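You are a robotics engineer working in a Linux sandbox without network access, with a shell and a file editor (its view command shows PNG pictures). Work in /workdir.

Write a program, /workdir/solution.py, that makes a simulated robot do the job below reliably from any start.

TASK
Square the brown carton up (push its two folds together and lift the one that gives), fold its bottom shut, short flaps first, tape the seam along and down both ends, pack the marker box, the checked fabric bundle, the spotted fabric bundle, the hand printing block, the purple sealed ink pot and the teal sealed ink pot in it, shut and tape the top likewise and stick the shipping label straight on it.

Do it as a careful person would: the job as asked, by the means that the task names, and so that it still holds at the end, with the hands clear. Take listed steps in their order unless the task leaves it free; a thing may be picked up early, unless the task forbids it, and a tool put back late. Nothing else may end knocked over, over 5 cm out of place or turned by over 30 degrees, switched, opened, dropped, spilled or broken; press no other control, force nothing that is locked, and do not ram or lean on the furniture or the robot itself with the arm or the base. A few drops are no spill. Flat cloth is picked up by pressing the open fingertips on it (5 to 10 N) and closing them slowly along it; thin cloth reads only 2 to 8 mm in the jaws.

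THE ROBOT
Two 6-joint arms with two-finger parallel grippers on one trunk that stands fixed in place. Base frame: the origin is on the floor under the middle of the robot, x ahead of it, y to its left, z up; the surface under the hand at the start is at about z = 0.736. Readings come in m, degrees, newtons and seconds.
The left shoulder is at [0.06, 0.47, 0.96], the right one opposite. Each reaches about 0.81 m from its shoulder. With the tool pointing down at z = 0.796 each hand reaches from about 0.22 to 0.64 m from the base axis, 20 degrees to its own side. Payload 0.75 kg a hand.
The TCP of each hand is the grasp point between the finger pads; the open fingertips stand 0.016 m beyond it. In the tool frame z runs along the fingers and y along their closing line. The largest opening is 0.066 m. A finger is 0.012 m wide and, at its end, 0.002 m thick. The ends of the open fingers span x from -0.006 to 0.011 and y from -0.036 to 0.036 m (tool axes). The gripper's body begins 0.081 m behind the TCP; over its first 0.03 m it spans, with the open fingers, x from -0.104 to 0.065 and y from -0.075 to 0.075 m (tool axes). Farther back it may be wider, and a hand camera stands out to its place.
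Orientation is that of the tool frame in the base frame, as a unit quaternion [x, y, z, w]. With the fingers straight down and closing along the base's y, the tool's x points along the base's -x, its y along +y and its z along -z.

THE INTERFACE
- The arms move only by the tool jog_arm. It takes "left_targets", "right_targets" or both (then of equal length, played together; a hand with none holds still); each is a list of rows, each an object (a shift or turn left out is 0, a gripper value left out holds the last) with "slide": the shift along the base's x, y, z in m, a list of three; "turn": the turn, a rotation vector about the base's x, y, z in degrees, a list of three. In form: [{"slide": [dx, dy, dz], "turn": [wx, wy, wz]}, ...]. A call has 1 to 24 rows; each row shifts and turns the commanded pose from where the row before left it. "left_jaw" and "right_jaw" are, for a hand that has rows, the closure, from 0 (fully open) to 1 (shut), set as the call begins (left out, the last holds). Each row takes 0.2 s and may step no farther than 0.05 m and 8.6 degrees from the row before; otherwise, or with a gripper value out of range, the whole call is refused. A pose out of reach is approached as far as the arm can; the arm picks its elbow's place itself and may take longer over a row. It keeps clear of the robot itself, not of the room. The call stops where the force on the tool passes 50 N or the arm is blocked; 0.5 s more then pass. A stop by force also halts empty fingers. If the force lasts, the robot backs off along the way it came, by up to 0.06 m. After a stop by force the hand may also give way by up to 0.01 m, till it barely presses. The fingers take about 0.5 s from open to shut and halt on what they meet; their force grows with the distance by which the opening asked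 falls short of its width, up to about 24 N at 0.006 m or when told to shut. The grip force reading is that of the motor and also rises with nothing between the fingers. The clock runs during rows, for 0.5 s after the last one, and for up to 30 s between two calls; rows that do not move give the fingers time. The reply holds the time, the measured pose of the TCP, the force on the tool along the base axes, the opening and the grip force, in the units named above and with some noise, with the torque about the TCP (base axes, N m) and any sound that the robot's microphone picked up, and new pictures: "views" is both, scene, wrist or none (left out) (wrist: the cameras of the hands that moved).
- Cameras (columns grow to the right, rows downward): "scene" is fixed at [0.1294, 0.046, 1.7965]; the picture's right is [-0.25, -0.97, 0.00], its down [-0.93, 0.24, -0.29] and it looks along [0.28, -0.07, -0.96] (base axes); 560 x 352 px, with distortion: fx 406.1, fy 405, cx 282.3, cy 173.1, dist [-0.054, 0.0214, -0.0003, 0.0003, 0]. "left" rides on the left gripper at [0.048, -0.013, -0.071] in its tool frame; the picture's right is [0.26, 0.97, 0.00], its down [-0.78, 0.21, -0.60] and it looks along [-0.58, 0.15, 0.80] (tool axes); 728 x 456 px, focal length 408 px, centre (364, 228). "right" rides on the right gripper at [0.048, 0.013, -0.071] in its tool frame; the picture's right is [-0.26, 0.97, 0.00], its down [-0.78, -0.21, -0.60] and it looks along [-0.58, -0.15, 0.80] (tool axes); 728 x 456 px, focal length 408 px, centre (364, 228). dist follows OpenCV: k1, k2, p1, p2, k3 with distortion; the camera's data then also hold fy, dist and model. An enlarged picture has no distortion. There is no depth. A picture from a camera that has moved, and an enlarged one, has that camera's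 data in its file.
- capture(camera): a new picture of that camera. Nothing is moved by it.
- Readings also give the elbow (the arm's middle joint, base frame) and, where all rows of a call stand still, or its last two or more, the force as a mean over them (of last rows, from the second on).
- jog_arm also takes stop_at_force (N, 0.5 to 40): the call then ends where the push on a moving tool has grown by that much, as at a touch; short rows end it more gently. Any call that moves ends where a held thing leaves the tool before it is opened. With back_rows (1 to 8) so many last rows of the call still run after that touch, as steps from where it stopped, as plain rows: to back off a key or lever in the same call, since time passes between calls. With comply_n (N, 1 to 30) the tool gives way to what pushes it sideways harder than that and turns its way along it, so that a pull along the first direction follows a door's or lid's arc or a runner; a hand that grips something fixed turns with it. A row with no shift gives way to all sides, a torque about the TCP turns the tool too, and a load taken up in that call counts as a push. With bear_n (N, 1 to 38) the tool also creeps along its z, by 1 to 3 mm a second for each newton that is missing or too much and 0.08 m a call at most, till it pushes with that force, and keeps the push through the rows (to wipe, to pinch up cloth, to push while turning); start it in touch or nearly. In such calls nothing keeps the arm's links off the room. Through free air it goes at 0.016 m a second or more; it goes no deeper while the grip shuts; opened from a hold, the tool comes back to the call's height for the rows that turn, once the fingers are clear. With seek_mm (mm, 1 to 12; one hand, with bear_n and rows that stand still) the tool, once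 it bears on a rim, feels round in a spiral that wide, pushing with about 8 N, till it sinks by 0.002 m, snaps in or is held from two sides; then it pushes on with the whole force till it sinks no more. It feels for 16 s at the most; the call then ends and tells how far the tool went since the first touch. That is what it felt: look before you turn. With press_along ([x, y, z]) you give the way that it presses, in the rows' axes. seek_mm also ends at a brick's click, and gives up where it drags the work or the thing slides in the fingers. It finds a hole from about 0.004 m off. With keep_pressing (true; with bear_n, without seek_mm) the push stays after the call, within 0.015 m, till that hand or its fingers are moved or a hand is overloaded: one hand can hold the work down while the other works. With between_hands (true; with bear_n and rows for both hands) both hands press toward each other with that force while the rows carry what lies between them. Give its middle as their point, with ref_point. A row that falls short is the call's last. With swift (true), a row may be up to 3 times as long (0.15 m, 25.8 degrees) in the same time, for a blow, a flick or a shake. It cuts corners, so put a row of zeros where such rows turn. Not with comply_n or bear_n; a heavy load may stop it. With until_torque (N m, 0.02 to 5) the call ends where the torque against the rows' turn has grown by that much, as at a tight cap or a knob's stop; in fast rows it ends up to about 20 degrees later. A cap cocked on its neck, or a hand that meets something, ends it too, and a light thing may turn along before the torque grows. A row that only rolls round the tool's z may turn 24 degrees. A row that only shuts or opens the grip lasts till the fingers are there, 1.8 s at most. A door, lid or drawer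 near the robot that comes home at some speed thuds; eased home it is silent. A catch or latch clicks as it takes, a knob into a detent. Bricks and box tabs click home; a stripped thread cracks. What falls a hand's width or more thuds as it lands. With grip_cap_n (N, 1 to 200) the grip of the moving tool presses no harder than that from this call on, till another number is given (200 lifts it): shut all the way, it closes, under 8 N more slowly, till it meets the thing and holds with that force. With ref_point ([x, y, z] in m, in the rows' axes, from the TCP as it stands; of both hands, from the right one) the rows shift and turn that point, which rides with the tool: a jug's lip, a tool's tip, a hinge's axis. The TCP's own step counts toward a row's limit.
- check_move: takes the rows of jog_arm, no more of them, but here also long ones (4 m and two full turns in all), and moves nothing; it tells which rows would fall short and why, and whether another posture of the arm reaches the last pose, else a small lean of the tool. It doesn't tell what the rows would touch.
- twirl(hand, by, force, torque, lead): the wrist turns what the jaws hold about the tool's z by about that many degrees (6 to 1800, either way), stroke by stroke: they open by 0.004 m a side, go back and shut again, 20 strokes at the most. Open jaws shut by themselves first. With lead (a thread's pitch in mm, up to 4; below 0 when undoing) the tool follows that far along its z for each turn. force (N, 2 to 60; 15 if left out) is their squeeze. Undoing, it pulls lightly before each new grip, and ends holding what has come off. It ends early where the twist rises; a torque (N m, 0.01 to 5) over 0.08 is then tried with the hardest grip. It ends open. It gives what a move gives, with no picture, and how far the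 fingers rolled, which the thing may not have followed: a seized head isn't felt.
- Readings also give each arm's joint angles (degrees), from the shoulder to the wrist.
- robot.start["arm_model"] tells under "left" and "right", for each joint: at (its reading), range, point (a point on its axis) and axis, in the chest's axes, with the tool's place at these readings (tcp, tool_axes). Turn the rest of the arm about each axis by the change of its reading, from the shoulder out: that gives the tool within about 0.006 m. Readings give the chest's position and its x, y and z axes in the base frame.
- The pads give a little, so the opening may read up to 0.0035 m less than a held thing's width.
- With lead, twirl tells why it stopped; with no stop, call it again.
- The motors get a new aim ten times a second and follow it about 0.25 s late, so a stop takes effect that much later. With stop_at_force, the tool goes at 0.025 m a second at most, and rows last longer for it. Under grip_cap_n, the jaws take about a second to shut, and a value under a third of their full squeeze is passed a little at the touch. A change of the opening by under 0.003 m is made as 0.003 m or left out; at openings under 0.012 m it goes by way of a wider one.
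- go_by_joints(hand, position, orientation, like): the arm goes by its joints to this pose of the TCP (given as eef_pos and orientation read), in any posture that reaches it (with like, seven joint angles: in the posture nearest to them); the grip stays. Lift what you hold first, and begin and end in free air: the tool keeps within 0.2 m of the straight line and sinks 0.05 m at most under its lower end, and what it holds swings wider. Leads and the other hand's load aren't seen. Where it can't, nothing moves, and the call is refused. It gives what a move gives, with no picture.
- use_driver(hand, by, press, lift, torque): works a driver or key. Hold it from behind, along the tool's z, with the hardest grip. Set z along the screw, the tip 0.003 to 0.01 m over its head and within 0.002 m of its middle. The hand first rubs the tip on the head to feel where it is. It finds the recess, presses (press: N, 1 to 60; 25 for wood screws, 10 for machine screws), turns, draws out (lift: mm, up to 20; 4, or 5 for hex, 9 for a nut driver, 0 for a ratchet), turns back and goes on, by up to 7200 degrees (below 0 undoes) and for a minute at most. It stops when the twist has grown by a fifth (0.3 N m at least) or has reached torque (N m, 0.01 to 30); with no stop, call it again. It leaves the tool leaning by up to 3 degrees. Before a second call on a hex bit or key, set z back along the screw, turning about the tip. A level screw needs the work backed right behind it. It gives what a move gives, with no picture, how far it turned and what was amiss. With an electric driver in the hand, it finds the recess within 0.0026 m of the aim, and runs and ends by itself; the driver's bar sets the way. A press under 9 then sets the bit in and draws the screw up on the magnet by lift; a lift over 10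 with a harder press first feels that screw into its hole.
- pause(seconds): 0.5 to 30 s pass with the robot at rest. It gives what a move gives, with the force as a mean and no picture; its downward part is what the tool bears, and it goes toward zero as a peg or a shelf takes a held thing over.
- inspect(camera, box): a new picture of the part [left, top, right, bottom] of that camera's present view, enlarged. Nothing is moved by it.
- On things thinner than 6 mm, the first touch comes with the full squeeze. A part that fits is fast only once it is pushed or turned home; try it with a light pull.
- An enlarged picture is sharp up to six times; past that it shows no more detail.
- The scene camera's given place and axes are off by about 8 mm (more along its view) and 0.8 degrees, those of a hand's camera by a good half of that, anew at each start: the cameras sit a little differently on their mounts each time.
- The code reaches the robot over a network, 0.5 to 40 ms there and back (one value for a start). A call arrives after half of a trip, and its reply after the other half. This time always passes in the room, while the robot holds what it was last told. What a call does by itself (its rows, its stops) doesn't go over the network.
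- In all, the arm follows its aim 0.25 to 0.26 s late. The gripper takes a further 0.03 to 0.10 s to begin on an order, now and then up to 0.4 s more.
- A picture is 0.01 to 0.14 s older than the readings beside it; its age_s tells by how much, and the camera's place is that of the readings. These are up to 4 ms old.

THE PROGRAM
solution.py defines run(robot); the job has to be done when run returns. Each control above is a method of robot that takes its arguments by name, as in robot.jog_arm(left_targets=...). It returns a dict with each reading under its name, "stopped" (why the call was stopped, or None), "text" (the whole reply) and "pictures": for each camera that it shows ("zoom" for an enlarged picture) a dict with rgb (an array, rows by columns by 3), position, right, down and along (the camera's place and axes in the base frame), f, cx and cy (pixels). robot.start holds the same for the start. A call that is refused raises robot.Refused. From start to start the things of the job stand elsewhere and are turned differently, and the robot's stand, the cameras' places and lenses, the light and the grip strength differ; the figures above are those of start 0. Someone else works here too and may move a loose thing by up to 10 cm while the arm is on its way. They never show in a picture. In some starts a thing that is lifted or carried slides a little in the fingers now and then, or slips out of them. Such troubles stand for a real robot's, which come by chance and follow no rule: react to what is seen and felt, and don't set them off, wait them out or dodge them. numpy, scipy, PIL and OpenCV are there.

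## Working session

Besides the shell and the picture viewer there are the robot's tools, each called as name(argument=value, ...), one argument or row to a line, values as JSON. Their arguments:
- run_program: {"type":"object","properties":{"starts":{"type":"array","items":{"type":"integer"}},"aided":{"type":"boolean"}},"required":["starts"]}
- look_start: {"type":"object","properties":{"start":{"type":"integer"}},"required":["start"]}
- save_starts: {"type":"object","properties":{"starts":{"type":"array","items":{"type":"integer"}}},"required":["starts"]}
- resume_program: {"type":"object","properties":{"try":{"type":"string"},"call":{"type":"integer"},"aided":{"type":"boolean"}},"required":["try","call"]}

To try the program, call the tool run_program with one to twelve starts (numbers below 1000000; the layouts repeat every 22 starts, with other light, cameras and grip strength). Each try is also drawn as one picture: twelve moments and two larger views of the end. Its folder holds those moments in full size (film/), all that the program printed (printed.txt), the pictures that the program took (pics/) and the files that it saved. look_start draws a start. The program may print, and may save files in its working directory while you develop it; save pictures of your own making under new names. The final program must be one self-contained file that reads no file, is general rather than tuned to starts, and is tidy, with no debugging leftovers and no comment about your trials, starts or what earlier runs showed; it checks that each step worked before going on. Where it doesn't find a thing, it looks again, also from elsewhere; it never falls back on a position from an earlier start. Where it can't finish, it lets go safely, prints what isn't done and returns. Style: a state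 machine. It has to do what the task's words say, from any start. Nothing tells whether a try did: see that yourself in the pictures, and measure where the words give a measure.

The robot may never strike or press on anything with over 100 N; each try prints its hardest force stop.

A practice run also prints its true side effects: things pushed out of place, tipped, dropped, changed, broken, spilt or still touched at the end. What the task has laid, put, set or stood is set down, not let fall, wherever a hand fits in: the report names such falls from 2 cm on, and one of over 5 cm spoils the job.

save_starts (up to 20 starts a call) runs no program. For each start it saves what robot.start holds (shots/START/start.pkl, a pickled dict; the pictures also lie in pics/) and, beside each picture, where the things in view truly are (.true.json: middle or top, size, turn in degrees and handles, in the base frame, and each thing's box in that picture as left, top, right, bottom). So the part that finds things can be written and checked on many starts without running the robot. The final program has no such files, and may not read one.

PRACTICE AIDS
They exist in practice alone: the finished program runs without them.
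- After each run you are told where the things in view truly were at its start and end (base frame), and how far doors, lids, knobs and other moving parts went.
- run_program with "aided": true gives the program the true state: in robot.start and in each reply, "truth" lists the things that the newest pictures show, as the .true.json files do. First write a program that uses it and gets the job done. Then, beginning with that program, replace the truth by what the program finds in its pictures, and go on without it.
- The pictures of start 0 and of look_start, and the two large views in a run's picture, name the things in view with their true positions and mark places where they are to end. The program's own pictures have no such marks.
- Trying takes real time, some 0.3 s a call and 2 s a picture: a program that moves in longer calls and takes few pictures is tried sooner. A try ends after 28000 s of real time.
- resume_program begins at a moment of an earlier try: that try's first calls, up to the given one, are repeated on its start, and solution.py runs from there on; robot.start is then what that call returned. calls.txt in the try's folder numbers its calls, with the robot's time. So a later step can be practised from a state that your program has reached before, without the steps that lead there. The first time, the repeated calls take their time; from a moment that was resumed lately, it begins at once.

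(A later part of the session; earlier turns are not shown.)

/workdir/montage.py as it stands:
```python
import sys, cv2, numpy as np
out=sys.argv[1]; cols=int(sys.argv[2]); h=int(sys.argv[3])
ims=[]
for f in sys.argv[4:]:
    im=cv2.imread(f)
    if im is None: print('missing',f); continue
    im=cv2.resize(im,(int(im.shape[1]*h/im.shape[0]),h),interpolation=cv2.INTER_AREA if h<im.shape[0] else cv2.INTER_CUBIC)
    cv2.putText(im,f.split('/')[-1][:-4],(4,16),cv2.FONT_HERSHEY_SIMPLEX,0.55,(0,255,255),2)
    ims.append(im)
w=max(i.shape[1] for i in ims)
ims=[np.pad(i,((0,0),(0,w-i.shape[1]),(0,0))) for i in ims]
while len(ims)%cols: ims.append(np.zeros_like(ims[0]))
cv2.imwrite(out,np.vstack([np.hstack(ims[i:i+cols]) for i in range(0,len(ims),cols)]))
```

```bash
cd /workdir; ls . src dev cal runs | head -120; cat src/10_geometry.py
```

```text
.:
cal
dev
montage.py
pics
runs
shots
solution.py
src
start0
tmp

cal:
0.pkl

dev:
ana.py
arg.py
base.py
c1.py
e1.py
e2.py
e3.py
e4.py
e5.py
explore.py
fit.py
g1.py
g2.py
g3.py
gun.py
hooks.py
k1.py
lib.py
mk.sh
pick_poses.py
s1.py
s2.py
s3.py
s4.py
s5.py
sfm.py
sheet.sh
sq.py
t.py

runs:
002_start8
003_start8
004_start0
005_start0
006_start0
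007_start0
008_start0
008_start12
009_start0
010_start0
011_start0
012_start0
013_start0
014_start0
015_start0
016_start0
017_start0
018_start0
019_start0
020_start0
021_start0
022_start0
023_start0
024_start0
025_start0
026_start0

src:
10_geometry.py
20_rig.py
30_calibration.py
"""Erect, pack, tape and label a carton with two arms."""

import math
from collections import namedtuple

import cv2
import numpy as np
from scipy import optimize, sparse
from scipy.spatial.transform import Rotation


class Trouble(Exception):
    """A step did not work and cannot be put right."""


# ---------------------------------------------------------------- geometry
# Lengths are in metres and angles in degrees.

X, Y, UP = np.eye(3)


def vec(*values):
    return np.array(values, float)


def norm(v):
    return float(np.linalg.norm(v))


def unit(v):
    return np.asarray(v, float) / norm(v)


def sin(angle):
    return math.sin(math.radians(angle))


def cos(angle):
    return math.cos(math.radians(angle))


def atan2(y, x):
    return math.degrees(math.atan2(y, x))


def wrap(angle, period=360.0):
    return (angle + period / 2) % period - period / 2


def heading(angle):
    return vec(cos(angle), sin(angle), 0)


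def bearing(v):
    return atan2(v[1], v[0])


def level(v):
    return vec(v[0], v[1], 0)


def rot(axis, angle):
    x, y, z = unit(axis)
    cross = np.array([[0, -z, y], [z, 0, -x], [-y, x, 0]])
    return np.eye(3) + sin(angle) * cross + (1 - cos(angle)) * cross @ cross


def turned(turn):
    return Rotation.from_rotvec(turn, degrees=True).as_matrix()


def turn_of(axes):
    return Rotation.from_matrix(axes).as_rotvec(degrees=True)


def frame(z, y):
    """Axes with the given z, and a y as near to the given one as may be."""
    z = unit(z)
    y = unit(y - z * (y @ z))
    return np.column_stack([np.cross(y, z), y, z])


def pitched(direction, tilt):
    """Tool axes that lean from straight down toward a level direction, with the jaws closing across it."""
    return frame(direction * sin(tilt) - UP * cos(tilt), np.cross(UP, direction))


class Pose(namedtuple("Pose", "p R")):
    """A place and a set of axes."""

    def at(self, *local):
        return self.p + self.R @ vec(*local)

    def points(self, local):
        return self.p + np.asarray(local) @ self.R.T

    def local(self, points):
        return (np.asarray(points) - self.p) @ self.R

    def then(self, other):
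        return Pose(self.p + self.R @ other.p, self.R @ other.R)

    def inverse(self):
        return Pose(-self.R.T @ self.p, self.R.T)

    def moved(self, shift):
        return Pose(self.p + shift, self.R)

    def swung(self, point, axis, angle):
        R = rot(axis, angle)
        return Pose(point + R @ (self.p - point), R @ self.R)

    def toward(self, other, share):
        return Pose(self.p + share * (other.p - self.p), turned(share * turn_of(other.R @ self.R.T)) @ self.R)


def tip_at(point, axes, x=0.0, y=0.0, z=0.016):
    """The tool pose that brings a point of the fingers, their end by default, to a place."""
    return Pose(point - axes @ vec(x, y, z), axes)


# -------------------------------------------------------------- kinematics
# Joint vectors leave out the fixed third joint. `side` is 1 for the left arm and -1 for the right.

JOINT_RANGE = np.array([[-175, 175], [-104, 70], [2, 178], [-175, 175], [-105, 126], [-175, 175]], float)
UPPER_ARM, FOREARM, HAND = vec(0.06, 0, 0.3), 0.3, 0.1997


def shoulder(side):
    return vec(0.06, 0.47 * side, 0.96)


def linkage(side, q):
    """The tool pose, and each joint's axis and a point on it."""
    waist = rot(UP, -side * q[0])
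    upper = waist @ rot(Y, q[1])
    fore = upper @ rot(Y, q[2])
    rolled = fore @ rot(UP, -side * q[3])
    tool = rolled @ rot(Y, q[4]) @ rot(UP, -side * q[5])
    elbow = shoulder(side) + upper @ UPPER_ARM
    wrist = elbow + fore[:, 2] * FOREARM
    axes = np.array([-side * UP, waist[:, 1], waist[:, 1], -side * fore[:, 2], rolled[:, 1], -side * tool[:, 2]])
    points = np.array([shoulder(side), shoulder(side), elbow, wrist, wrist, wrist])
    return Pose(wrist + tool[:, 2] * HAND, tool), axes, points


def tool_pose(side, q):
    return linkage(side, q)[0]


def joints_for(side, pose, near=None):
    """Joint angles for a tool pose, and how far they stay inside their ranges (negative out of reach)."""
    d = pose.at(0, 0, -HAND) - shoulder(side)
    a, b = norm(UPPER_ARM), FOREARM
    c = min(max(norm(d), 0.02), a + b - 1e-6)
    crank = atan2(UPPER_ARM[0], UPPER_ARM[2])
    lift = atan2(norm(d[:2]), d[2]) - math.degrees(math.acos((a * a + c * c - b * b) / (2 * a * c))) - crank
    bend = 180 - math.degrees(math.acos((a * a + b * b - c * c) / (2 * a * b))) + crank
    W = (rot(UP, bearing(d)) @ rot(Y, lift + bend)).T @ pose.R
    q = vec(-side * bearing(d), lift, bend, -side * atan2(W[1, 2], W[0, 2]),
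            atan2(norm(W[:2, 2]), W[2, 2]), -side * atan2(W[2, 1], -W[2, 0]))
    if near is not None:
        flipped = q * vec(1, 1, 1, 1, -1, 1) + vec(0, 0, 0, 180, 0, 180)
        q = min((near + wrap(option - near) for option in (q, flipped)), key=lambda o: np.abs(o - near).sum())
    margin = min((q - JOINT_RANGE[:, 0]).min(), (JOINT_RANGE[:, 1] - q).min())
    return q, float(min(margin, 1000 * (a + b - norm(d))))


def weight_torques(side, q):
    """The torques (N m) with which the arm's own weight loads its joints."""
    tool, axes, points = linkage(side, q)
    base, elbow, wrist = points[1:4]
    masses = ((1, 0.8, base + 0.63 * (elbow - base)), (2, 0.33, elbow + 0.37 * (wrist - elbow)),
              (3, 0.42, elbow + 0.83 * (wrist - elbow)), (4, 0.12, tool.at(0, 0, -0.153)),
              (5, 0.55, tool.at(-0.012, 0, -0.1)))
    torques = np.zeros(6)
    for joint, mass, centre in masses:
        torques[:joint + 1] += (np.cross(centre - points, -9.81 * mass * UP) * axes).sum(1)[:joint + 1]
    return torques
```

```bash
cd /workdir; cat src/20_rig.py
```

```text
# ----------------------------------------------------------------- cameras

class View:
    """A picture and the pose of its camera, whose axes are right, down and along."""

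    def __init__(self, picture, pose):
        self.rgb, self.pose = picture["rgb"], pose
        self.f = vec(picture["f"], picture.get("fy") or picture["f"])
        self.centre = vec(picture["cx"], picture["cy"]) - 0.5
        self.dist = picture.get("dist")

    def project(self, points):
        d = self.pose.local(points)
        xy = d[..., :2] / np.maximum(d[..., 2:], 1e-3)
        if self.dist is not None:
            r2 = (xy ** 2).sum(-1, keepdims=True)
            xy = xy * (1 + r2 * (self.dist[0] + r2 * self.dist[1]))
        return self.centre + self.f * xy

    def rays(self, pixels):
        xy = (np.asarray(pixels, float) - self.centre) / self.f
        if self.dist is not None:
            r2 = (xy ** 2).sum(-1, keepdims=True)
            xy = xy / (1 + r2 * (self.dist[0] + r2 * self.dist[1]))
        return np.concatenate([xy, np.ones_like(xy[..., :1])], -1) @ self.pose.R.T

    def at_height(self, pixels, z):
        rays = self.rays(pixels)
        return self.pose.p + rays * ((z - self.pose.p[2]) / rays[..., 2:])

    def shows(self, pixels, border=2):
        rows, columns = self.rgb.shape[:2]
        return ((pixels >= border) & (pixels <= vec(columns, rows) - 1 - border)).all(-1)


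def stated_pose(picture):
    u, _, vt = np.linalg.svd(np.column_stack([picture["right"], picture["down"], picture["along"]]))
    return Pose(np.array(picture["position"], float), u @ vt)


def scene_camera(stated, error):
    return Pose(stated.p + error[:3], turned(error[3:]) @ stated.R)


def hand_camera(side, q, stated, error):
    """Where a hand's camera truly is; `error` holds the joints' zero errors and the shift and turn of its mount."""
    on_tool = tool_pose(side, q).inverse().then(stated)
    return tool_pose(side, q + error[:6]).then(Pose(on_tool.p + error[6:9], turned(error[9:]) @ on_tool.R))


# -------------------------------------------------------------------- arms

class Arm:
    """One arm: its readings, corrected to true poses, and what it has been told."""

    SAG = vec(0, 0.22, -0.17, 0, 0, 0), vec(0, 0.146, 0.162, 0.69, 0.16, 0.66)
    FRICTION = vec(0.1, 0.2, 0.16, 0.1, 0.2, 0.19), vec(0, 0.083, 0.079, 0.2, 0.064, 0)
    STIFFNESS = vec(73, 220, 260, 57, 100, 9.5)

    def __init__(self, name, side):
        self.name, self.side = name, side
        self.error = np.zeros(12)
        self.trim = np.zeros(6)
        self.driven = np.zeros(6)
        self.push, self.push_point = np.zeros(3), vec(0, 0, 0.01)
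        self.reading = self.read_q = self.opening = self.aim = self.goal_q = None

    def read(self, reply):
        name = self.name
        self.reading = Pose(np.array(reply[name + "_eef_pos"], float),
                            Rotation.from_quat(reply[name + "_orientation"]).as_matrix())
        coarse = np.delete(reply[name + "_joint angles"], 2)
        fine = joints_for(self.side, self.reading, coarse)[0]
        self.read_q = fine if abs(coarse[4]) > 8 else np.r_[fine[:3], coarse[3:]]
        self.opening = reply[name + "_opening"]

    @property
    def q(self):
        return self.read_q + self.error[:6]

    @property
    def pose(self):
        return tool_pose(self.side, self.q)

    @property
    def goal(self):
        return tool_pose(self.side, self.goal_q)

    def rest(self):
        """Take note that the robot now aims at the pose where the arm stands."""
        self.aim, self.goal_q = self.reading, self.q
        self.trim, self.driven = np.zeros(6), np.zeros(6)

    def row_to(self, q):
        """The row that brings the joints to q, in spite of their sag and friction."""
        self.driven = np.clip(self.driven + (q - self.goal_q) / 0.1, -1, 1)
        load = weight_torques(self.side, q)
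        lead = (self.FRICTION[0] + self.FRICTION[1] * np.abs(load)) * self.driven - self.SAG[0] - self.SAG[1] * load
        tool, axes, points = linkage(self.side, q)
        lead += np.degrees(np.cross(axes, tool.at(*self.push_point) - points) @ self.push / self.STIFFNESS)
        aim = tool_pose(self.side, q - self.error[:6] + lead + self.trim)
        row = {"slide": (aim.p - self.aim.p).tolist(), "turn": turn_of(aim.R @ self.aim.R.T).tolist()}
        self.aim, self.goal_q = aim, q
        return row


class Rig:
    """The robot, moved and seen in true coordinates."""

    ROW_TIME, MAX_ROWS, MAX_SLIDE, MAX_TURN = 0.2, 24, 0.034, 6.0

    def __init__(self, robot):
        self.robot = robot
        self.left, self.right = self.arms = Arm("left", 1), Arm("right", -1)
        self.scene_error = np.zeros(6)
        self.scene_picture = robot.start["pictures"]["scene"]
        self.reply = None
        self.note(robot.start)
        for arm in self.arms:
            arm.rest()

    def note(self, reply):
        if "left_eef_pos" in reply:
            self.reply = reply
            for arm in self.arms:
                arm.read(reply)

    def call(self, control, **arguments):
        reply = getattr(self.robot, control)(**arguments)
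        self.note(reply)
        return reply

    def go_by_joints(self, arm, q):
        """Go to a posture through free air; afterwards the robot's aim is known exactly."""
        aim = tool_pose(arm.side, q - arm.error[:6])
        self.call("go_by_joints", hand=arm.name, position=aim.p.tolist(), like=np.insert(q, 2, 0).tolist(),
                  orientation=Rotation.from_matrix(aim.R).as_quat().tolist())
        arm.rest()
        arm.aim, arm.goal_q = aim, q

    def play(self, tracks, jaws=None, **options):
        """Play joint tracks of equal length, a row for each entry. Returns why the robot stopped, or None."""
        options.update({arm.name + "_jaw": closure for arm, closure in (jaws or {}).items()})
        length = len(next(iter(tracks.values())))
        calls = math.ceil(length / self.MAX_ROWS)
        for part in np.array_split(np.arange(length), calls):
            rows = {arm.name + "_targets": [arm.row_to(track[i]) for i in part] for arm, track in tracks.items()}
            stopped = self.call("jog_arm", **rows, **options)["stopped"]
            if stopped:
                for arm in tracks:
                    arm.rest()
                return stopped
        return None

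    def rows_for(self, a, b, speed):
        slide = min(self.MAX_SLIDE, speed * self.ROW_TIME)
        turn = min(self.MAX_TURN, max(2.0, slide * 230))
        return math.ceil(max(norm(b.p - a.p) / slide, norm(turn_of(b.R @ a.R.T)) / turn, 1e-9))

    def move(self, paths, speed=0.15, **options):
        """Take each hand straight to a pose, or through a list of poses; all hands keep step."""
        paths = {arm: [arm.goal] + ([path] if isinstance(path, Pose) else list(path)) for arm, path in paths.items()}
        tracks = {arm: [arm.goal_q] for arm in paths}
        for leg in range(1, len(next(iter(paths.values())))):
            rows = max(self.rows_for(path[leg - 1], path[leg], speed) for path in paths.values())
            for arm, path in paths.items():
                for row in range(1, rows + 1):
                    q, margin = joints_for(arm.side, path[leg - 1].toward(path[leg], row / rows), tracks[arm][-1])
                    if margin < 0:
                        raise Trouble(f"the {arm.name} hand cannot reach {np.round(path[leg].p, 2)}")
                    tracks[arm].append(q)
        return self.play({arm: track[1:] for arm, track in tracks.items()}, **options)

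    def swing(self, goals, speed=0.17, **options):
        """Take each hand to a pose or a posture by even turns of its joints."""
        ends = {}
        for arm, goal in goals.items():
            ends[arm], margin = joints_for(arm.side, goal) if isinstance(goal, Pose) else (goal, 0)
            if margin < 0:
                raise Trouble(f"the {arm.name} hand cannot reach {np.round(goal.p, 2)}")
        rows = 1
        for arm, end in ends.items():
            poses = [tool_pose(arm.side, q) for q in np.linspace(arm.goal_q, end, 7)]
            pace = max(self.rows_for(a, a.toward(b, 6), speed) if norm(turn_of(b.R @ a.R.T)) < 29
                       else 6 * self.rows_for(a, b, speed) for a, b in zip(poses, poses[1:]))
            rows = max(rows, pace, math.ceil(np.abs(end - arm.goal_q).max() / 8))
        return self.play({arm: np.linspace(arm.goal_q, end, rows + 1)[1:] for arm, end in ends.items()}, **options)

    def hold(self, *arms, rows=1, **options):
        return self.play({arm: [arm.goal_q] * rows for arm in arms}, **options)

    def grip(self, closures, **options):
        return self.hold(*closures, rows=3, jaws=closures, **options)

    def settle(self, *arms, within=0.0012, tries=3):
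        """Trim the aim of hands that stand in free air until they are where they were sent."""
        for _ in range(tries):
            off = [arm for arm in arms if norm(arm.pose.p - arm.goal.p) > within]
            if not off:
                return
            for arm in off:
                miss = arm.goal_q - arm.q
                wanting = np.abs(miss) > vec(0.06, 0.08, 0.08, 0.25, 0.2, 0.4)
                arm.trim = np.clip(arm.trim + 0.85 * miss * wanting, -3, 3)
                arm.driven = np.where(wanting, np.sign(miss), arm.driven)
            self.hold(*off)

    def view_of(self, picture, arm=None):
        stated = stated_pose(picture)
        if arm is None:
            return View(picture, scene_camera(stated, self.scene_error))
        return View(picture, hand_camera(arm.side, arm.read_q, stated, arm.error))

    def look(self, arm):
        return self.view_of(self.call("capture", camera=arm.name)["pictures"][arm.name], arm)

    def enlarge(self, centre, radius):
        """The scene camera's picture of what lies within a radius of a point, as the robot gives it."""
        whole = self.view_of(self.scene_picture)
        size = vec(*whole.rgb.shape[1::-1])
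        half = np.minimum(whole.f[0] * radius / norm(centre - whole.pose.p) * size / size[1], size / 2)
        middle = np.clip(whole.project(centre), half, size - half)
        box = [int(round(v)) for v in (*(middle - half), *(middle + half))]
        return self.call("inspect", camera="scene", box=box)["pictures"]["zoom"]

    def overlook(self, centre, radius):
        return self.view_of(self.enlarge(centre, radius))
```

```bash
cd /workdir; cat src/30_calibration.py; cat dev/hooks.py; cat dev/mk.sh dev/sheet.sh
```

```text
# ------------------------------------------------------------- calibration
# The joints' zeros and the cameras' mounts are off. They are found by matching features between pictures
# taken in many postures and adjusting the errors and the features' places until all pictures agree.

PARKED = vec(-15, -32, 112, 0, 100, -15)
SURVEY = np.array([
    (-9, 14, 120, 77, 86, -42), (-4, 2, 143, 104, 63, -46), (-14, -16, 131, 91, 54, 63), (-9, -1, 125, 105, 50, 69),
    (31, 24, 50, 43, 93, 77), (22, 36, 33, 45, 107, 78), (62, -4, 92, -28, 63, 138), (61, -5, 146, -101, 52, 37),
    (36, 45, 27, -16, 111, -37), (49, 23, 47, -20, 96, -109), (69, -2, 98, -75, 71, -126),
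    (62, -13, 131, -98, 40, -118), (25, -10, 105, 0, 70, 0), (5, 0, 100, 10, 100, -20)], float)
ERROR_SPREAD = np.r_[np.tile([4.0] * 5 + [2.0] + [0.004] * 3 + [0.4] * 3, 2), [0.008] * 3 + [0.8] * 3]


class Shot:
    """A picture's features, and how its camera's pose follows from the errors (left arm, right arm, scene)."""

    def __init__(self, picture, arm=None):
        self.picture, self.stated = picture, stated_pose(picture)
        self.side, self.q = (arm.side, arm.read_q) if arm else (0, None)
        self.columns = {1: slice(0, 12), -1: slice(12, 24), 0: slice(24, 30)}[self.side]
        grey = cv2.cvtColor(picture["rgb"], cv2.COLOR_RGB2GRAY)
        grey = cv2.convertScaleAbs(grey, alpha=220 / max(np.percentile(grey, 99), 60))
        lit = cv2.erode(cv2.morphologyEx(grey, cv2.MORPH_CLOSE, np.ones((15, 15), np.uint8)), np.ones((9, 9), np.uint8))
        points, marks = cv2.SIFT_create(1500, contrastThreshold=0.025).detectAndCompute(grey, np.uint8(lit > 50))
        pixels = np.array([point.pt for point in points]).reshape(-1, 2) + 0.25
        self.xy = (pixels - vec(picture["cx"], picture["cy"])) / picture["f"]
        self.marks = np.sqrt(marks / marks.sum(1, keepdims=True)) if len(points) else np.zeros((0, 128))

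    def pose(self, errors):
        if self.side:
            return hand_camera(self.side, self.q, self.stated, errors[self.columns])
        return scene_camera(self.stated, errors[self.columns])

    def slopes(self, errors):
        """How the camera shifts and turns (in radians) with each error."""
        slopes, degree = np.zeros((6, 30)), math.radians(1)
        if self.side:
            tool, axes, points = linkage(self.side, self.q + errors[self.columns][:6])
            none = np.zeros((3, 3))
            slopes[:, self.columns] = np.block([[np.cross(axes, self.pose(errors).p - points).T * degree, tool.R, none],
                                                [axes.T * degree, none, tool.R * degree]])
        else:
            slopes[:, self.columns] = np.diag([1, 1, 1, degree, degree, degree])
        return slopes

    def rays(self, errors):
        rays = np.c_[self.xy, np.ones(len(self.xy))] @ self.pose(errors).R.T
        return rays / np.linalg.norm(rays, axis=1, keepdims=True)

    def view(self, errors):
        return View(self.picture, self.pose(errors))


def matches(a, b, errors):
    """Pairs of features that look alike and fit one relative pose of the two cameras."""
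    if min(len(a.xy), len(b.xy)) < 10 or a.side == b.side == 0:
        return []
    likeness = a.marks @ b.marks.T
    best = np.argpartition(-likeness, 1, axis=1)[:, :2]
    gaps = np.sqrt(np.maximum(2 - 2 * np.take_along_axis(likeness, best, 1), 0))
    mutual = likeness.argmax(0)[best[:, 0]] == np.arange(len(best))
    i = np.flatnonzero(mutual & (gaps[:, 0] < 0.75 * gaps[:, 1]))
    j = best[i, 0]
    across = np.cross(a.rays(errors)[i], b.rays(errors)[j])
    near = np.abs(across @ (a.pose(errors).p - b.pose(errors).p)) < 0.1 * np.linalg.norm(across, axis=1)
    i, j = i[near], j[near]
    if len(i) < 10:
        return []
    fitting = cv2.findEssentialMat(a.xy[i], b.xy[j], np.eye(3), cv2.RANSAC, 0.999, 0.0025)[1]
    if fitting is None or np.count_nonzero(fitting) < 10:
        return []
    return zip(i[fitting.ravel() > 0], j[fitting.ravel() > 0])


def landmarks(shots, errors):
    """Places of features seen in several shots, and their sightings as rows (shot, landmark, x, y)."""
    first = np.cumsum([0] + [len(shot.xy) for shot in shots])
    links = np.array([(first[m] + i, first[n] + j) for m, a in enumerate(shots) for n, b in enumerate(shots[:m])
                      for i, j in matches(a, b, errors)]).reshape(-1, 2)
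    graph = sparse.coo_matrix((np.ones(len(links)), links.T), shape=(first[-1], first[-1]))
    group = sparse.csgraph.connected_components(graph, directed=False)[1]
    owner = np.repeat(np.arange(len(shots)), np.diff(first))
    xy, rays = np.vstack([shot.xy for shot in shots]), np.vstack([shot.rays(errors) for shot in shots])
    eyes = np.array([shot.pose(errors).p for shot in shots])[owner]
    places, sightings = [], []
    for label in np.flatnonzero(np.bincount(group) >= 3):
        members = np.flatnonzero(group == label)
        across = np.eye(3) - rays[members, :, None] * rays[members, None, :]
        if len(set(owner[members])) < len(members) or np.linalg.eigvalsh(across.sum(0))[0] < 0.02:
            continue
        place = np.linalg.solve(across.sum(0), np.einsum("nij,nj->i", across, eyes[members]))
        if 0.2 < place[0] < 1.3 and 0.6 < place[2] < 1.4:
            sightings += [(owner[k], len(places), *xy[k]) for k in members]
            places.append(place)
    return np.array(places), np.array(sightings).reshape(-1, 4)


def adjust(shots):
    """The errors that make the shots agree, and the number of well fitting sightings in each shot."""
    errors = np.zeros(30)
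    places, sightings = landmarks(shots, errors)
    if len(places) < 30:
        return errors, np.zeros(len(shots))
    shot_of, place_of = sightings[:, :2].astype(int).T
    sharpness = np.array([min(shot.picture["f"], 700) for shot in shots])[shot_of]
    for step in range(30):
        poses = [shot.pose(errors) for shot in shots]
        axes = np.array([pose.R for pose in poses])[shot_of]
        offset = places[place_of] - np.array([pose.p for pose in poses])[shot_of]
        seen = np.einsum("nji,nj->ni", axes, offset)
        depth = np.maximum(seen[:, 2:], 0.03)
        miss = (seen[:, :2] / depth - sightings[:, 2:]) * sharpness[:, None]
        weight = 1 / (1 + (miss ** 2).sum(1) / max(1.2, 40 * 0.75 ** step) ** 2)
        lens = np.concatenate([np.broadcast_to(np.eye(2), (len(seen), 2, 2)), -(seen[:, :2] / depth)[..., None]], 2)
        by_place = np.einsum("nab,ncb->nac", lens, axes) * (sharpness[:, None] / depth)[..., None]
        by_pose = np.concatenate([-by_place, np.cross(by_place, offset[:, None])], 2)
        by_error = by_pose @ np.array([shot.slopes(errors) for shot in shots])[shot_of]
        slopes = np.concatenate([by_place, by_error, miss[..., None]], 2)
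        own = np.zeros((len(places), 3, 34))
        np.add.at(own, place_of, np.einsum("n,nai,naj->nij", weight, by_place, slopes))
        solved = np.linalg.solve(own[:, :, :3] + 10 * np.eye(3), own[:, :, 3:])
        reduced = (np.einsum("n,nai,naj->ij", weight, by_error, slopes[..., 3:], optimize=True)
                   - np.einsum("pai,paj->ij", own[:, :, 3:33], solved))
        prior = 4 / ERROR_SPREAD ** 2
        change = -np.linalg.solve(reduced[:, :30] + np.diag(prior), reduced[:, 30] + prior * errors)
        errors = errors + change
        places = places - solved[:, :, 30] - solved[:, :, :30] @ change
    return errors, np.bincount(shot_of[np.linalg.norm(miss, axis=1) < 2], minlength=len(shots))


def survey(rig, postures):
    """Shots from both hands in the given postures, then from the scene camera with the arms parked."""
    shots = []
    for q in postures:
        rig.swing({arm: q for arm in rig.arms})
        rig.hold(*rig.arms, rows=2, views="wrist")
        shots += [Shot(rig.reply["pictures"][arm.name], arm) for arm in rig.arms]
    rig.swing({arm: PARKED for arm in rig.arms})
    for centre in ((0.77, 0.1, 0.86), (0.77, -0.1, 0.86), (0.55, 0.32, 0.75), (0.38, 0.32, 0.75), (0.43, -0.05, 0.75),
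                   (0.45, -0.45, 0.78), (0.7, -0.55, 0.78), (0.87, 0.48, 0.78)):
        shots.append(Shot(rig.enlarge(vec(*centre), 0.13)))
    return shots


import pickle, os, time
np.set_printoptions(precision=4,suppress=True,linewidth=200)
_call=Rig.call
LOG=[]
def _logged(self,control,**kw):
    r=_call(self,control,**kw)
    LOG.append(dict(n=len(LOG)+1,name=control,kw=kw,goal={a.name:a.goal_q for a in self.arms},aim={a.name:tuple(a.aim) for a in self.arms},err={a.name:a.error for a in self.arms},scene_err=self.scene_error,more={a.name:(a.trim.copy(),a.driven.copy(),a.push.copy()) for a in self.arms},q={a.name:a.read_q for a in self.arms},
        r={k:v for k,v in r.items() if k!='pictures'},pics={k:{a:b for a,b in v.items() if a!='rgb'} for k,v in (r.get('pictures') or {}).items()}))
    if r.get('stopped'): print(len(LOG),'STOPPED',r['stopped'][:150])
    t=r.get('text','')
    for line in t.split('\n'):
        if 'sound' in line or 'heard' in line or 'short' in line: print(len(LOG),'NOTE',line[:150])
    return r
Rig.call=_logged
def savelog(): pickle.dump(LOG,open('log.pkl','wb'))
def show(rig,tag,*arms):
    for a in arms or rig.arms:
        print(f'{len(LOG):3d} {tag} {a.name[0]}',a.pose.p.round(3),'e',np.round((a.pose.p-a.goal.p)*1000,1),np.round(turn_of(a.pose.R@a.goal.R.T),1),'F',np.round(rig.reply[a.name+'_ft_force']),'op',round(a.opening*1000,1))
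def truths():
    for e in LOG[::-1]:
        if e['r'].get('truth'): return e['r']['truth']
    return START['truth']
def truth(name):
    for e in LOG[::-1]+[dict(r=START)]:
        for t in e['r'].get('truth') or []:
            if t['name']==name: return t
def brief(*keys):
    o=[]
    for t in truths():
        if any(k in t['name'] for k in keys):
            n=t['name'].replace('brown carton','c').replace('bottom','b').replace('top','t').replace(' flap','')
            if 'now' in t: o.append(f"{n}={t['now']:.0f}")
            elif 'centre' in t: o.append(f"{n} {t.get('centre')} y{t.get('yaw')} t{t.get('tilt')}")
    print('     ',len(LOG),'; '.join(o))
def snap(rig,name,centre,radius=0.2):
    v=rig.overlook(np.asarray(centre,float),radius); cv2.imwrite(f's{len(LOG):03d}_{name}.png',v.rgb[:,:,::-1]); return v
def wsnap(rig,name,arm):
    v=rig.look(arm); cv2.imwrite(f's{len(LOG):03d}_{name}.png',v.rgb[:,:,::-1]); return v
def load_cal(rig,start):
    e=pickle.load(open(f'/workdir/cal/{start}.pkl','rb'))
    rig.left.error,rig.right.error,rig.scene_error=e[:12],e[12:24],e[24:]
    for a in rig.arms: a.rest()
def restore(rig,run,n):
    import glob
    log=pickle.load(open(glob.glob(f'/workdir/runs/{run:03d}_*/log.pkl')[0],'rb'))
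    extra=LOG[:]; LOG[:]=log[:n]+extra
    e=[x for x in log[:n] if 'aim' in x][-1]
    for a in rig.arms:
        a.error=e['err'][a.name]; a.aim=Pose(*e['aim'][a.name]); a.goal_q=e['goal'][a.name]
        if 'more' in e: a.trim,a.driven,a.push=e['more'][a.name]
    rig.scene_error=e['scene_err']
def run(robot):
    global START
    START=robot.start
    if 'scene' not in (robot.start.get('pictures') or {}) or 'left_eef_pos' not in robot.start:
        r=robot.pause(seconds=0.5); LOG.append(dict(n=1,name='pause',r={},pics={}))
        r['pictures']=robot.capture(camera='scene')['pictures']; LOG.append(dict(n=1,name='capture',r={},pics={}))
        robot.start.update(r)
    try: main(robot)
    finally: savelog()
#!/bin/bash
cd /workdir/dev; cat ../src/*.py hooks.py "$@" > ../solution.py
#!/bin/bash
# sheet.sh cols height [run] [glob]
cd /workdir; d=${3:-$(ls -dt runs/* | head -1)}; rm -f tmp/m.png; python3 montage.py tmp/m.png ${1:-3} ${2:-330} $d/${4:-s*}.png 2>/dev/null
```

```bash
cd /workdir; cat dev/sq.py dev/s4.py dev/s5.py dev/gun.py dev/g2.py dev/lib.py
```

```text
def wall():
    w=[x['now'] if 'back' not in x['name'] else 180-x['now'] for x in truths() if x['name'].endswith('wall')]; return w[0] if w else -1
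def straddle(K,u,th,gap=0,lift=0):
    be=atan2(0.17*sin(th),0.24+0.17*cos(th)); al=th-be
    h=np.interp(th,[2,20],[0,1]); b2=be*h; a2=th-b2
    out=[]
    for inw,corner,up,lo in ((-u,K+0.24*(u*cos(b2)+UP*sin(b2)),a2,b2),(u,K+0.17*(-u*cos(a2)+UP*sin(a2)),b2,a2)):
        de=np.interp(th,[2,45,90],[12,14,25]); t=up+de
        s1=np.interp(th,[22,45],[0,1])*0.066*sin(de)/sin(th)
        off=np.interp(th,[22,45],[0,0.0035])
        tip=corner+(inw*cos(lo)-UP*sin(lo))*s1+(-inw*sin(lo)-UP*cos(lo))*off-inw*gap+UP*(lift+np.interp(th,[2,20],[0.0012 if inw[1]>0 else -0.0012,0]))
        if s1>0: tip=tip-inw*off*(1/sin(th/2)-0)*0
        sg=np.sign(inw[1])
        out.append(tip_at(tip,frame(inw*sin(t)-UP*cos(t),(inw*cos(t)+UP*sin(t))*sg),x=0.0025,y=-0.033*sg))
    return out

def wall():
    w=[x['now'] if 'back' not in x['name'] else 180-x['now'] for x in truths() if x['name'].endswith('wall')]; return w[0] if w else -1
def straddle(K,u,th,gap=0,lift=0):
    be=atan2(0.17*sin(th),0.24+0.17*cos(th)); al=th-be
    h=np.interp(th,[2,20],[0,1]); b2=be*h; a2=th-b2
    out=[]
    for inw,corner,up,lo in ((-u,K+0.24*(u*cos(b2)+UP*sin(b2)),a2,b2),(u,K+0.17*(-u*cos(a2)+UP*sin(a2)),b2,a2)):
        de=np.interp(th,[2,45,90],[12,14,25]); t=up+de
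        s1=np.interp(th,[22,45],[0,1])*0.066*sin(de)/sin(th)
        off=np.interp(th,[22,45],[0,0.0035])
        tip=corner+(inw*cos(lo)-UP*sin(lo))*s1+(-inw*sin(lo)-UP*cos(lo))*off-inw*gap+UP*(lift+np.interp(th,[2,20],[0.0012 if inw[1]>0 else -0.0012,0]))
        if s1>0: tip=tip-inw*off*(1/sin(th/2)-0)*0
        sg=np.sign(inw[1])
        out.append(tip_at(tip,frame(inw*sin(t)-UP*cos(t),(inw*cos(t)+UP*sin(t))*sg),x=0.0025,y=-0.033*sg))
    return out
def main(robot):
    rig=Rig(robot); load_cal(rig,0); L,R=rig.arms
    for a in rig.arms: rig.go_by_joints(a,PARKED)
    c=truth('brown carton'); C=np.array(c['centre']); C[2]=c['foot_top_z'][0]
    v=heading(c['yaw']+90-0.4); u=np.cross(UP,v)
    K=C-v*0.005-u*0.12+UP*0.0035
    def stat():
        t=truth('brown carton')
        print(len(LOG),'th',np.round(state),'true',wall(),t['centre'],t['yaw'],t['tilt'],'dist %.3f %.3f'%(norm(L.pose.p-R.pose.p),norm(L.goal.p-R.goal.p)))
    state=[2,0]
    def go(th,f,n=3):
        for k,s in enumerate(np.linspace(state,[th,f],n+1)[1:]):
            a,b=straddle(K,u,s[0]); L.push=-u*s[1]; R.push=u*s[1]
            rig.move({L:a,R:b},speed=0.06,**({'views':'scene'} if k==n-1 else {}))
        state[:]=th,f; stat()
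    a,b=straddle(K,u,2,0.006)
    rig.swing({L:a.moved(UP*0.12),R:b.moved(UP*0.12)},jaws={L:0,R:0})
    rig.move({L:a.moved(UP*0.01),R:b.moved(UP*0.01)},speed=0.1); rig.settle(L,R)
    rig.move({L:a,R:b},speed=0.03)
    a,b=straddle(K,u,2,-0.002); rig.move({L:a,R:b},speed=0.02)
    go(2,19); go(10,19); go(22,10)
    if wall()<10: return
    go(45,4); snap(rig,'a',K+UP*0.1); go(70,4); 
    for top in (95,115,135):
        go(top,4); snap(rig,'a',K+UP*0.1)
        for th in range(top-15,30,-15):
            go(th,0,1)
            if wall()>th+8: snap(rig,'b',K+UP*0.1); break
        go(state[0],4)
    L.push=R.push=np.zeros(3)
    rig.move({R:R.goal.moved(-u*0.08+UP*0.02),L:L.goal.moved(u*0.08+UP*0.02)},speed=0.05,views='scene'); stat()
    rig.call('pause',seconds=10); snap(rig,'free',K+UP*0.1); stat()

def main(robot):
    rig=Rig(robot); restore(rig,23,CALL); L,R=rig.arms; u=Y
    def stat():
        t=truth('brown carton'); print(len(LOG),'true',wall(),t['centre'],t['yaw'],t['tilt'],'dist %.3f %.3f'%(norm(L.pose.p-R.pose.p),norm(L.goal.p-R.goal.p)),rig.reply['left_ft_force'],rig.reply['right_ft_force'])
    for k in range(4): rig.call("pause",seconds=30)
    L.push=R.push=np.zeros(3)
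    for k in range(8):
        rig.move({R:R.goal.moved(-u*0.012),L:L.goal.moved(u*0.012)},speed=0.05,views='scene'); stat()
    rig.move({R:R.goal.moved(-u*0.04+UP*0.1),L:L.goal.moved(u*0.04+UP*0.1)},speed=0.1,views='scene'); stat()
    rig.call('pause',seconds=10); snap(rig,'free',vec(0.43,0,0.8)); stat()

def gun_lying(centre,yaw):
    R=rot(UP,yaw); return Pose(np.asarray(centre,float)+R@vec(0.1415,-0.0505,0),R)
def gun_upright(roller,travel,lean=0):
    a=-UP*cos(lean)-travel*sin(lean); b=-travel*cos(lean)+UP*sin(lean)
    return Pose(np.asarray(roller,float),np.column_stack([a,b,np.cross(a,b)]))
def gun_grasp(G,tilt=25,a=-0.172):
    return tip_at(G.at(a,0.034,-0.023),pitched(G.R[:,0],tilt),x=0.0025)
def aim_camera(arm,target,dist,direction,tilt,roll=0):
    R=pitched(direction,tilt)@rot(UP,roll)
    cam=vec(0.048,-0.013*arm.side,-0.071); along=vec(-0.58,0.15*arm.side,0.80); down=vec(-0.78,0.21*arm.side,-0.6)
    d=unit(along-0.24*down)
    return Pose(target-R@(cam+d*dist),R)

def main(robot):
    rig=Rig(robot); load_cal(rig,0); L,R=rig.arms
    for a in rig.arms: rig.go_by_joints(a,PARKED)
    G=gun_lying((0.459,-0.341,0.765),4)
    T=gun_grasp(G,12,-0.178); H=T.inverse().then(G)
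    rig.swing({R:T.moved(UP*0.1)},jaws={R:0.35}); rig.move({R:T.moved(UP*0.04)}); rig.settle(R); rig.move({R:T},speed=0.05)
    rig.grip({R:1}); show(rig,'grip',R); wsnap(rig,'grip',R)
    rig.move({R:T.moved(UP*0.05)},speed=0.05); show(rig,'lift',R); wsnap(rig,'lift',R); brief('gun')
    rig.move({R:T.moved(UP*0.3)},speed=0.1); wsnap(rig,'lift',R); snap(rig,'up',R.pose.p); brief('gun')
    U=gun_upright(vec(0.43,-0.15,0.83),Y).then(H.inverse())
    q,m=joints_for(-1,U); print(q,m)
    rig.swing({R:q},speed=0.1); rig.settle(R); show(rig,'upright',R); wsnap(rig,'upright',R); snap(rig,'upr',R.pose.p); brief('gun')
    for k,(h,t) in enumerate(((-110,70),(-70,50))):
        P=aim_camera(L,vec(0.43,-0.15,0.87),0.4,heading(h),t); print(P.p,joints_for(1,P))
        rig.swing({L:P}); wsnap(rig,'left',L); brief('gun')
import glob as _g
exec(''.join(open(f).read() for f in sorted(_g.glob('/workdir/src/*.py'))))
import json,pickle,glob,os,sys,time
np.set_printoptions(precision=4,suppress=True,linewidth=200)
def rundir(n,start=None): return glob.glob(f'/workdir/runs/{int(n):03d}_start{"*" if start is None else start}')[0]
def getlog(n,start=None): return pickle.load(open(rundir(n,start)+'/log.pkl','rb'))
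def out(im,name='m'): cv2.imwrite(f'/workdir/tmp/{name}.png',np.ascontiguousarray(im[:,:,::-1]))
def loadpic(f):
    f=f[:-4] if f.endswith('.png') else f
    p=json.load(open(f+'.json'))
    p={k:(np.array(v) if isinstance(v,list) else v) for k,v in p.items()}
    p['rgb']=cv2.imread(f+'.png')[:,:,::-1].copy()
    return p
def tile(ims,cols):
    h=max(i.shape[0] for i in ims);w=max(i.shape[1] for i in ims)
    ims=[np.pad(i,((0,h-i.shape[0]),(0,w-i.shape[1]),(0,0))) for i in ims]
    while len(ims)%cols: ims.append(np.zeros_like(ims[0]))
    return np.vstack([np.hstack(ims[i:i+cols]) for i in range(0,len(ims),cols)])
```

View /workdir/start0/pics/000_scene.png

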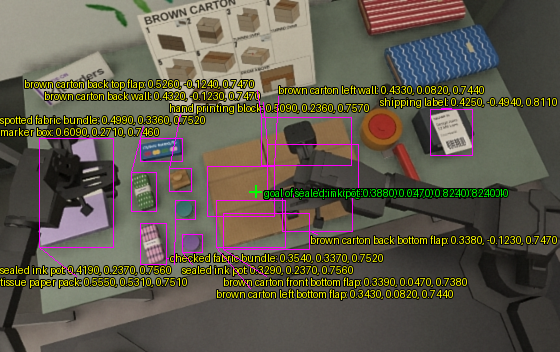

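```bash
cd /workdir; ls runs/023_start0 runs/023_start0/film | head -60; cat shots/0/*/000_scene.true.json 2>/dev/null | head -c 6000; ls shots/0 shots/0/*
```

```text
runs/023_start0:
calls.txt
film
film.png
log.pkl
pics
printed.txt
s022_a.png
s029_a.png
s040_a.png
s052_a.png
s064_free.png
solution.py

runs/023_start0/film:
00_0s.png
01_16s.png
02_23s.png
03_32s.png
04_36s.png
05_46s.png
06_50s.png
07_55s.png
08_64s.png
09_69s.png
10_74s.png
11_87s.png
{"time_s": 0.0, "things": [{"name": "brown carton", "centre": [0.433, 0.046, 0.738], "size": [0.24, 0.101, 0.004], "yaw": -90.0, "tilt": 0, "foot_top_z": [0.736, 0.739]}, {"name": "marker box", "centre": [0.609, 0.271, 0.746], "size": [0.11, 0.045, 0.02], "yaw": -94.0, "tilt": 0, "foot_top_z": [0.736, 0.756], "box": [140, 138, 182, 161]}, {"name": "brown carton inside", "top": [0.388, 0.047, 0.824], "size": [0.228, 0.158], "yaw": -90.0}, {"name": "checked fabric bundle", "centre": [0.354, 0.337, 0.752], "size": [0.042, 0.1, 0.032], "yaw": -85.0, "tilt": 0, "foot_top_z": [0.736, 0.768], "box": [140, 223, 166, 264]}, {"name": "spotted fabric bundle", "centre": [0.499, 0.336, 0.752], "size": [0.042, 0.1, 0.032], "yaw": -85.0, "tilt": 0, "foot_top_z": [0.736, 0.768], "box": [131, 172, 156, 211]}, {"name": "hand printing block", "centre": [0.509, 0.236, 0.757], "size": [0.048, 0.048, 0.043], "yaw": -82.0, "tilt": 0, "foot_top_z": [0.736, 0.779], "box": [169, 168, 191, 191]}, {"name": "sealed ink pot", "centre": [0.329, 0.237, 0.756], "size": [0.044, 0.044, 0.041], "yaw": -70.0, "tilt": 0, "foot_top_z": [0.736, 0.777], "box": [182, 234, 202, 252]}, {"name": "sealed ink pot", "centre": [0.419, 0.237, 0.756], "size": [0.044, 0.044, 0.041], "yaw": -70.0, "tilt": 0, "foot_top_z": [0.736, 0.777], "box": [175, 200, 195, 219]}, {"name":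 "shipping label", "centre": [0.425, -0.494, 0.811], "size": [0.076, 0.114, 0.0], "yaw": -90.0, "tilt": 0, "foot_top_z": [0.81, 0.812], "box": [430, 109, 472, 155]}, {"name": "brown carton back bottom flap", "centre": [0.338, -0.123, 0.747], "handles": [[0.303, -0.162, 0.747]], "moves": "turns", "axis": [-0.01, -1.0, 0.0], "pivot": [0.381, -0.123, 0.747], "now": 0.0, "shut_open": [90.0, 0.0], "box": [282, 195, 352, 231]}, {"name": "brown carton front bottom flap", "centre": [0.339, 0.047, 0.738], "handles": [[0.304, 0.086, 0.738]], "moves": "turns", "axis": [0.01, 1.0, 0.0], "pivot": [0.382, 0.047, 0.738], "now": 0.0, "shut_open": [90.0, 0.0], "box": [223, 213, 309, 249]}, {"name": "brown carton left bottom flap", "centre": [0.343, 0.082, 0.744], "handles": [[0.308, 0.055, 0.745]], "moves": "turns", "axis": [-0.01, -1.0, 0.03], "pivot": [0.386, 0.082, 0.744], "now": 0.0, "shut_open": [90.0, 0.0], "box": [216, 200, 285, 247]}, {"name": "brown carton back wall", "centre": [0.432, -0.123, 0.747], "moves": "turns", "axis": [-1.0, 0.01, 0.0], "pivot": [0.431, -0.243, 0.745], "now": 178.0, "shut_open": [90.0, 0.0], "box": [267, 144, 358, 196]}, {"name": "tissue paper pack", "centre": [0.555, 0.531, 0.751], "size": [0.18, 0.26, 0.03], "yaw": -88.0, "tilt": 0, "foot_top_z": [0.736, 0.766], "box": [39, 138, 113, 247]}, {"name": "brown carton left wall", "centre": [0.433, 0.082, 0.744], "moves": "turns", "axis": [-1.0, 0.01, 0.0], "pivot": [0.433, -0.003, 0.746], "now": 2.0, "shut_open": [90.0, 0.0], "box": [207, 166, 274, 216]}, {"name": "brown carton back top flap", "centre": [0.526, -0.124, 0.747], "handles": [[0.561, -0.124, 0.747]], "moves": "turns", "axis": [0.01, 1.0, 0.0], "pivot": [0.483, -0.124, 0.747], "now": 0.0, "shut_open": [90.0, 0.0], "box": [261, 117, 351, 165]}]}shots/0/start.pkl

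shots/0:
pics
start.pkl

shots/0/pics:
000_left.json
000_left.png
000_left.true.json
000_right.json
000_right.png
000_right.true.json
000_scene.json
000_scene.png
000_scene.true.json
```

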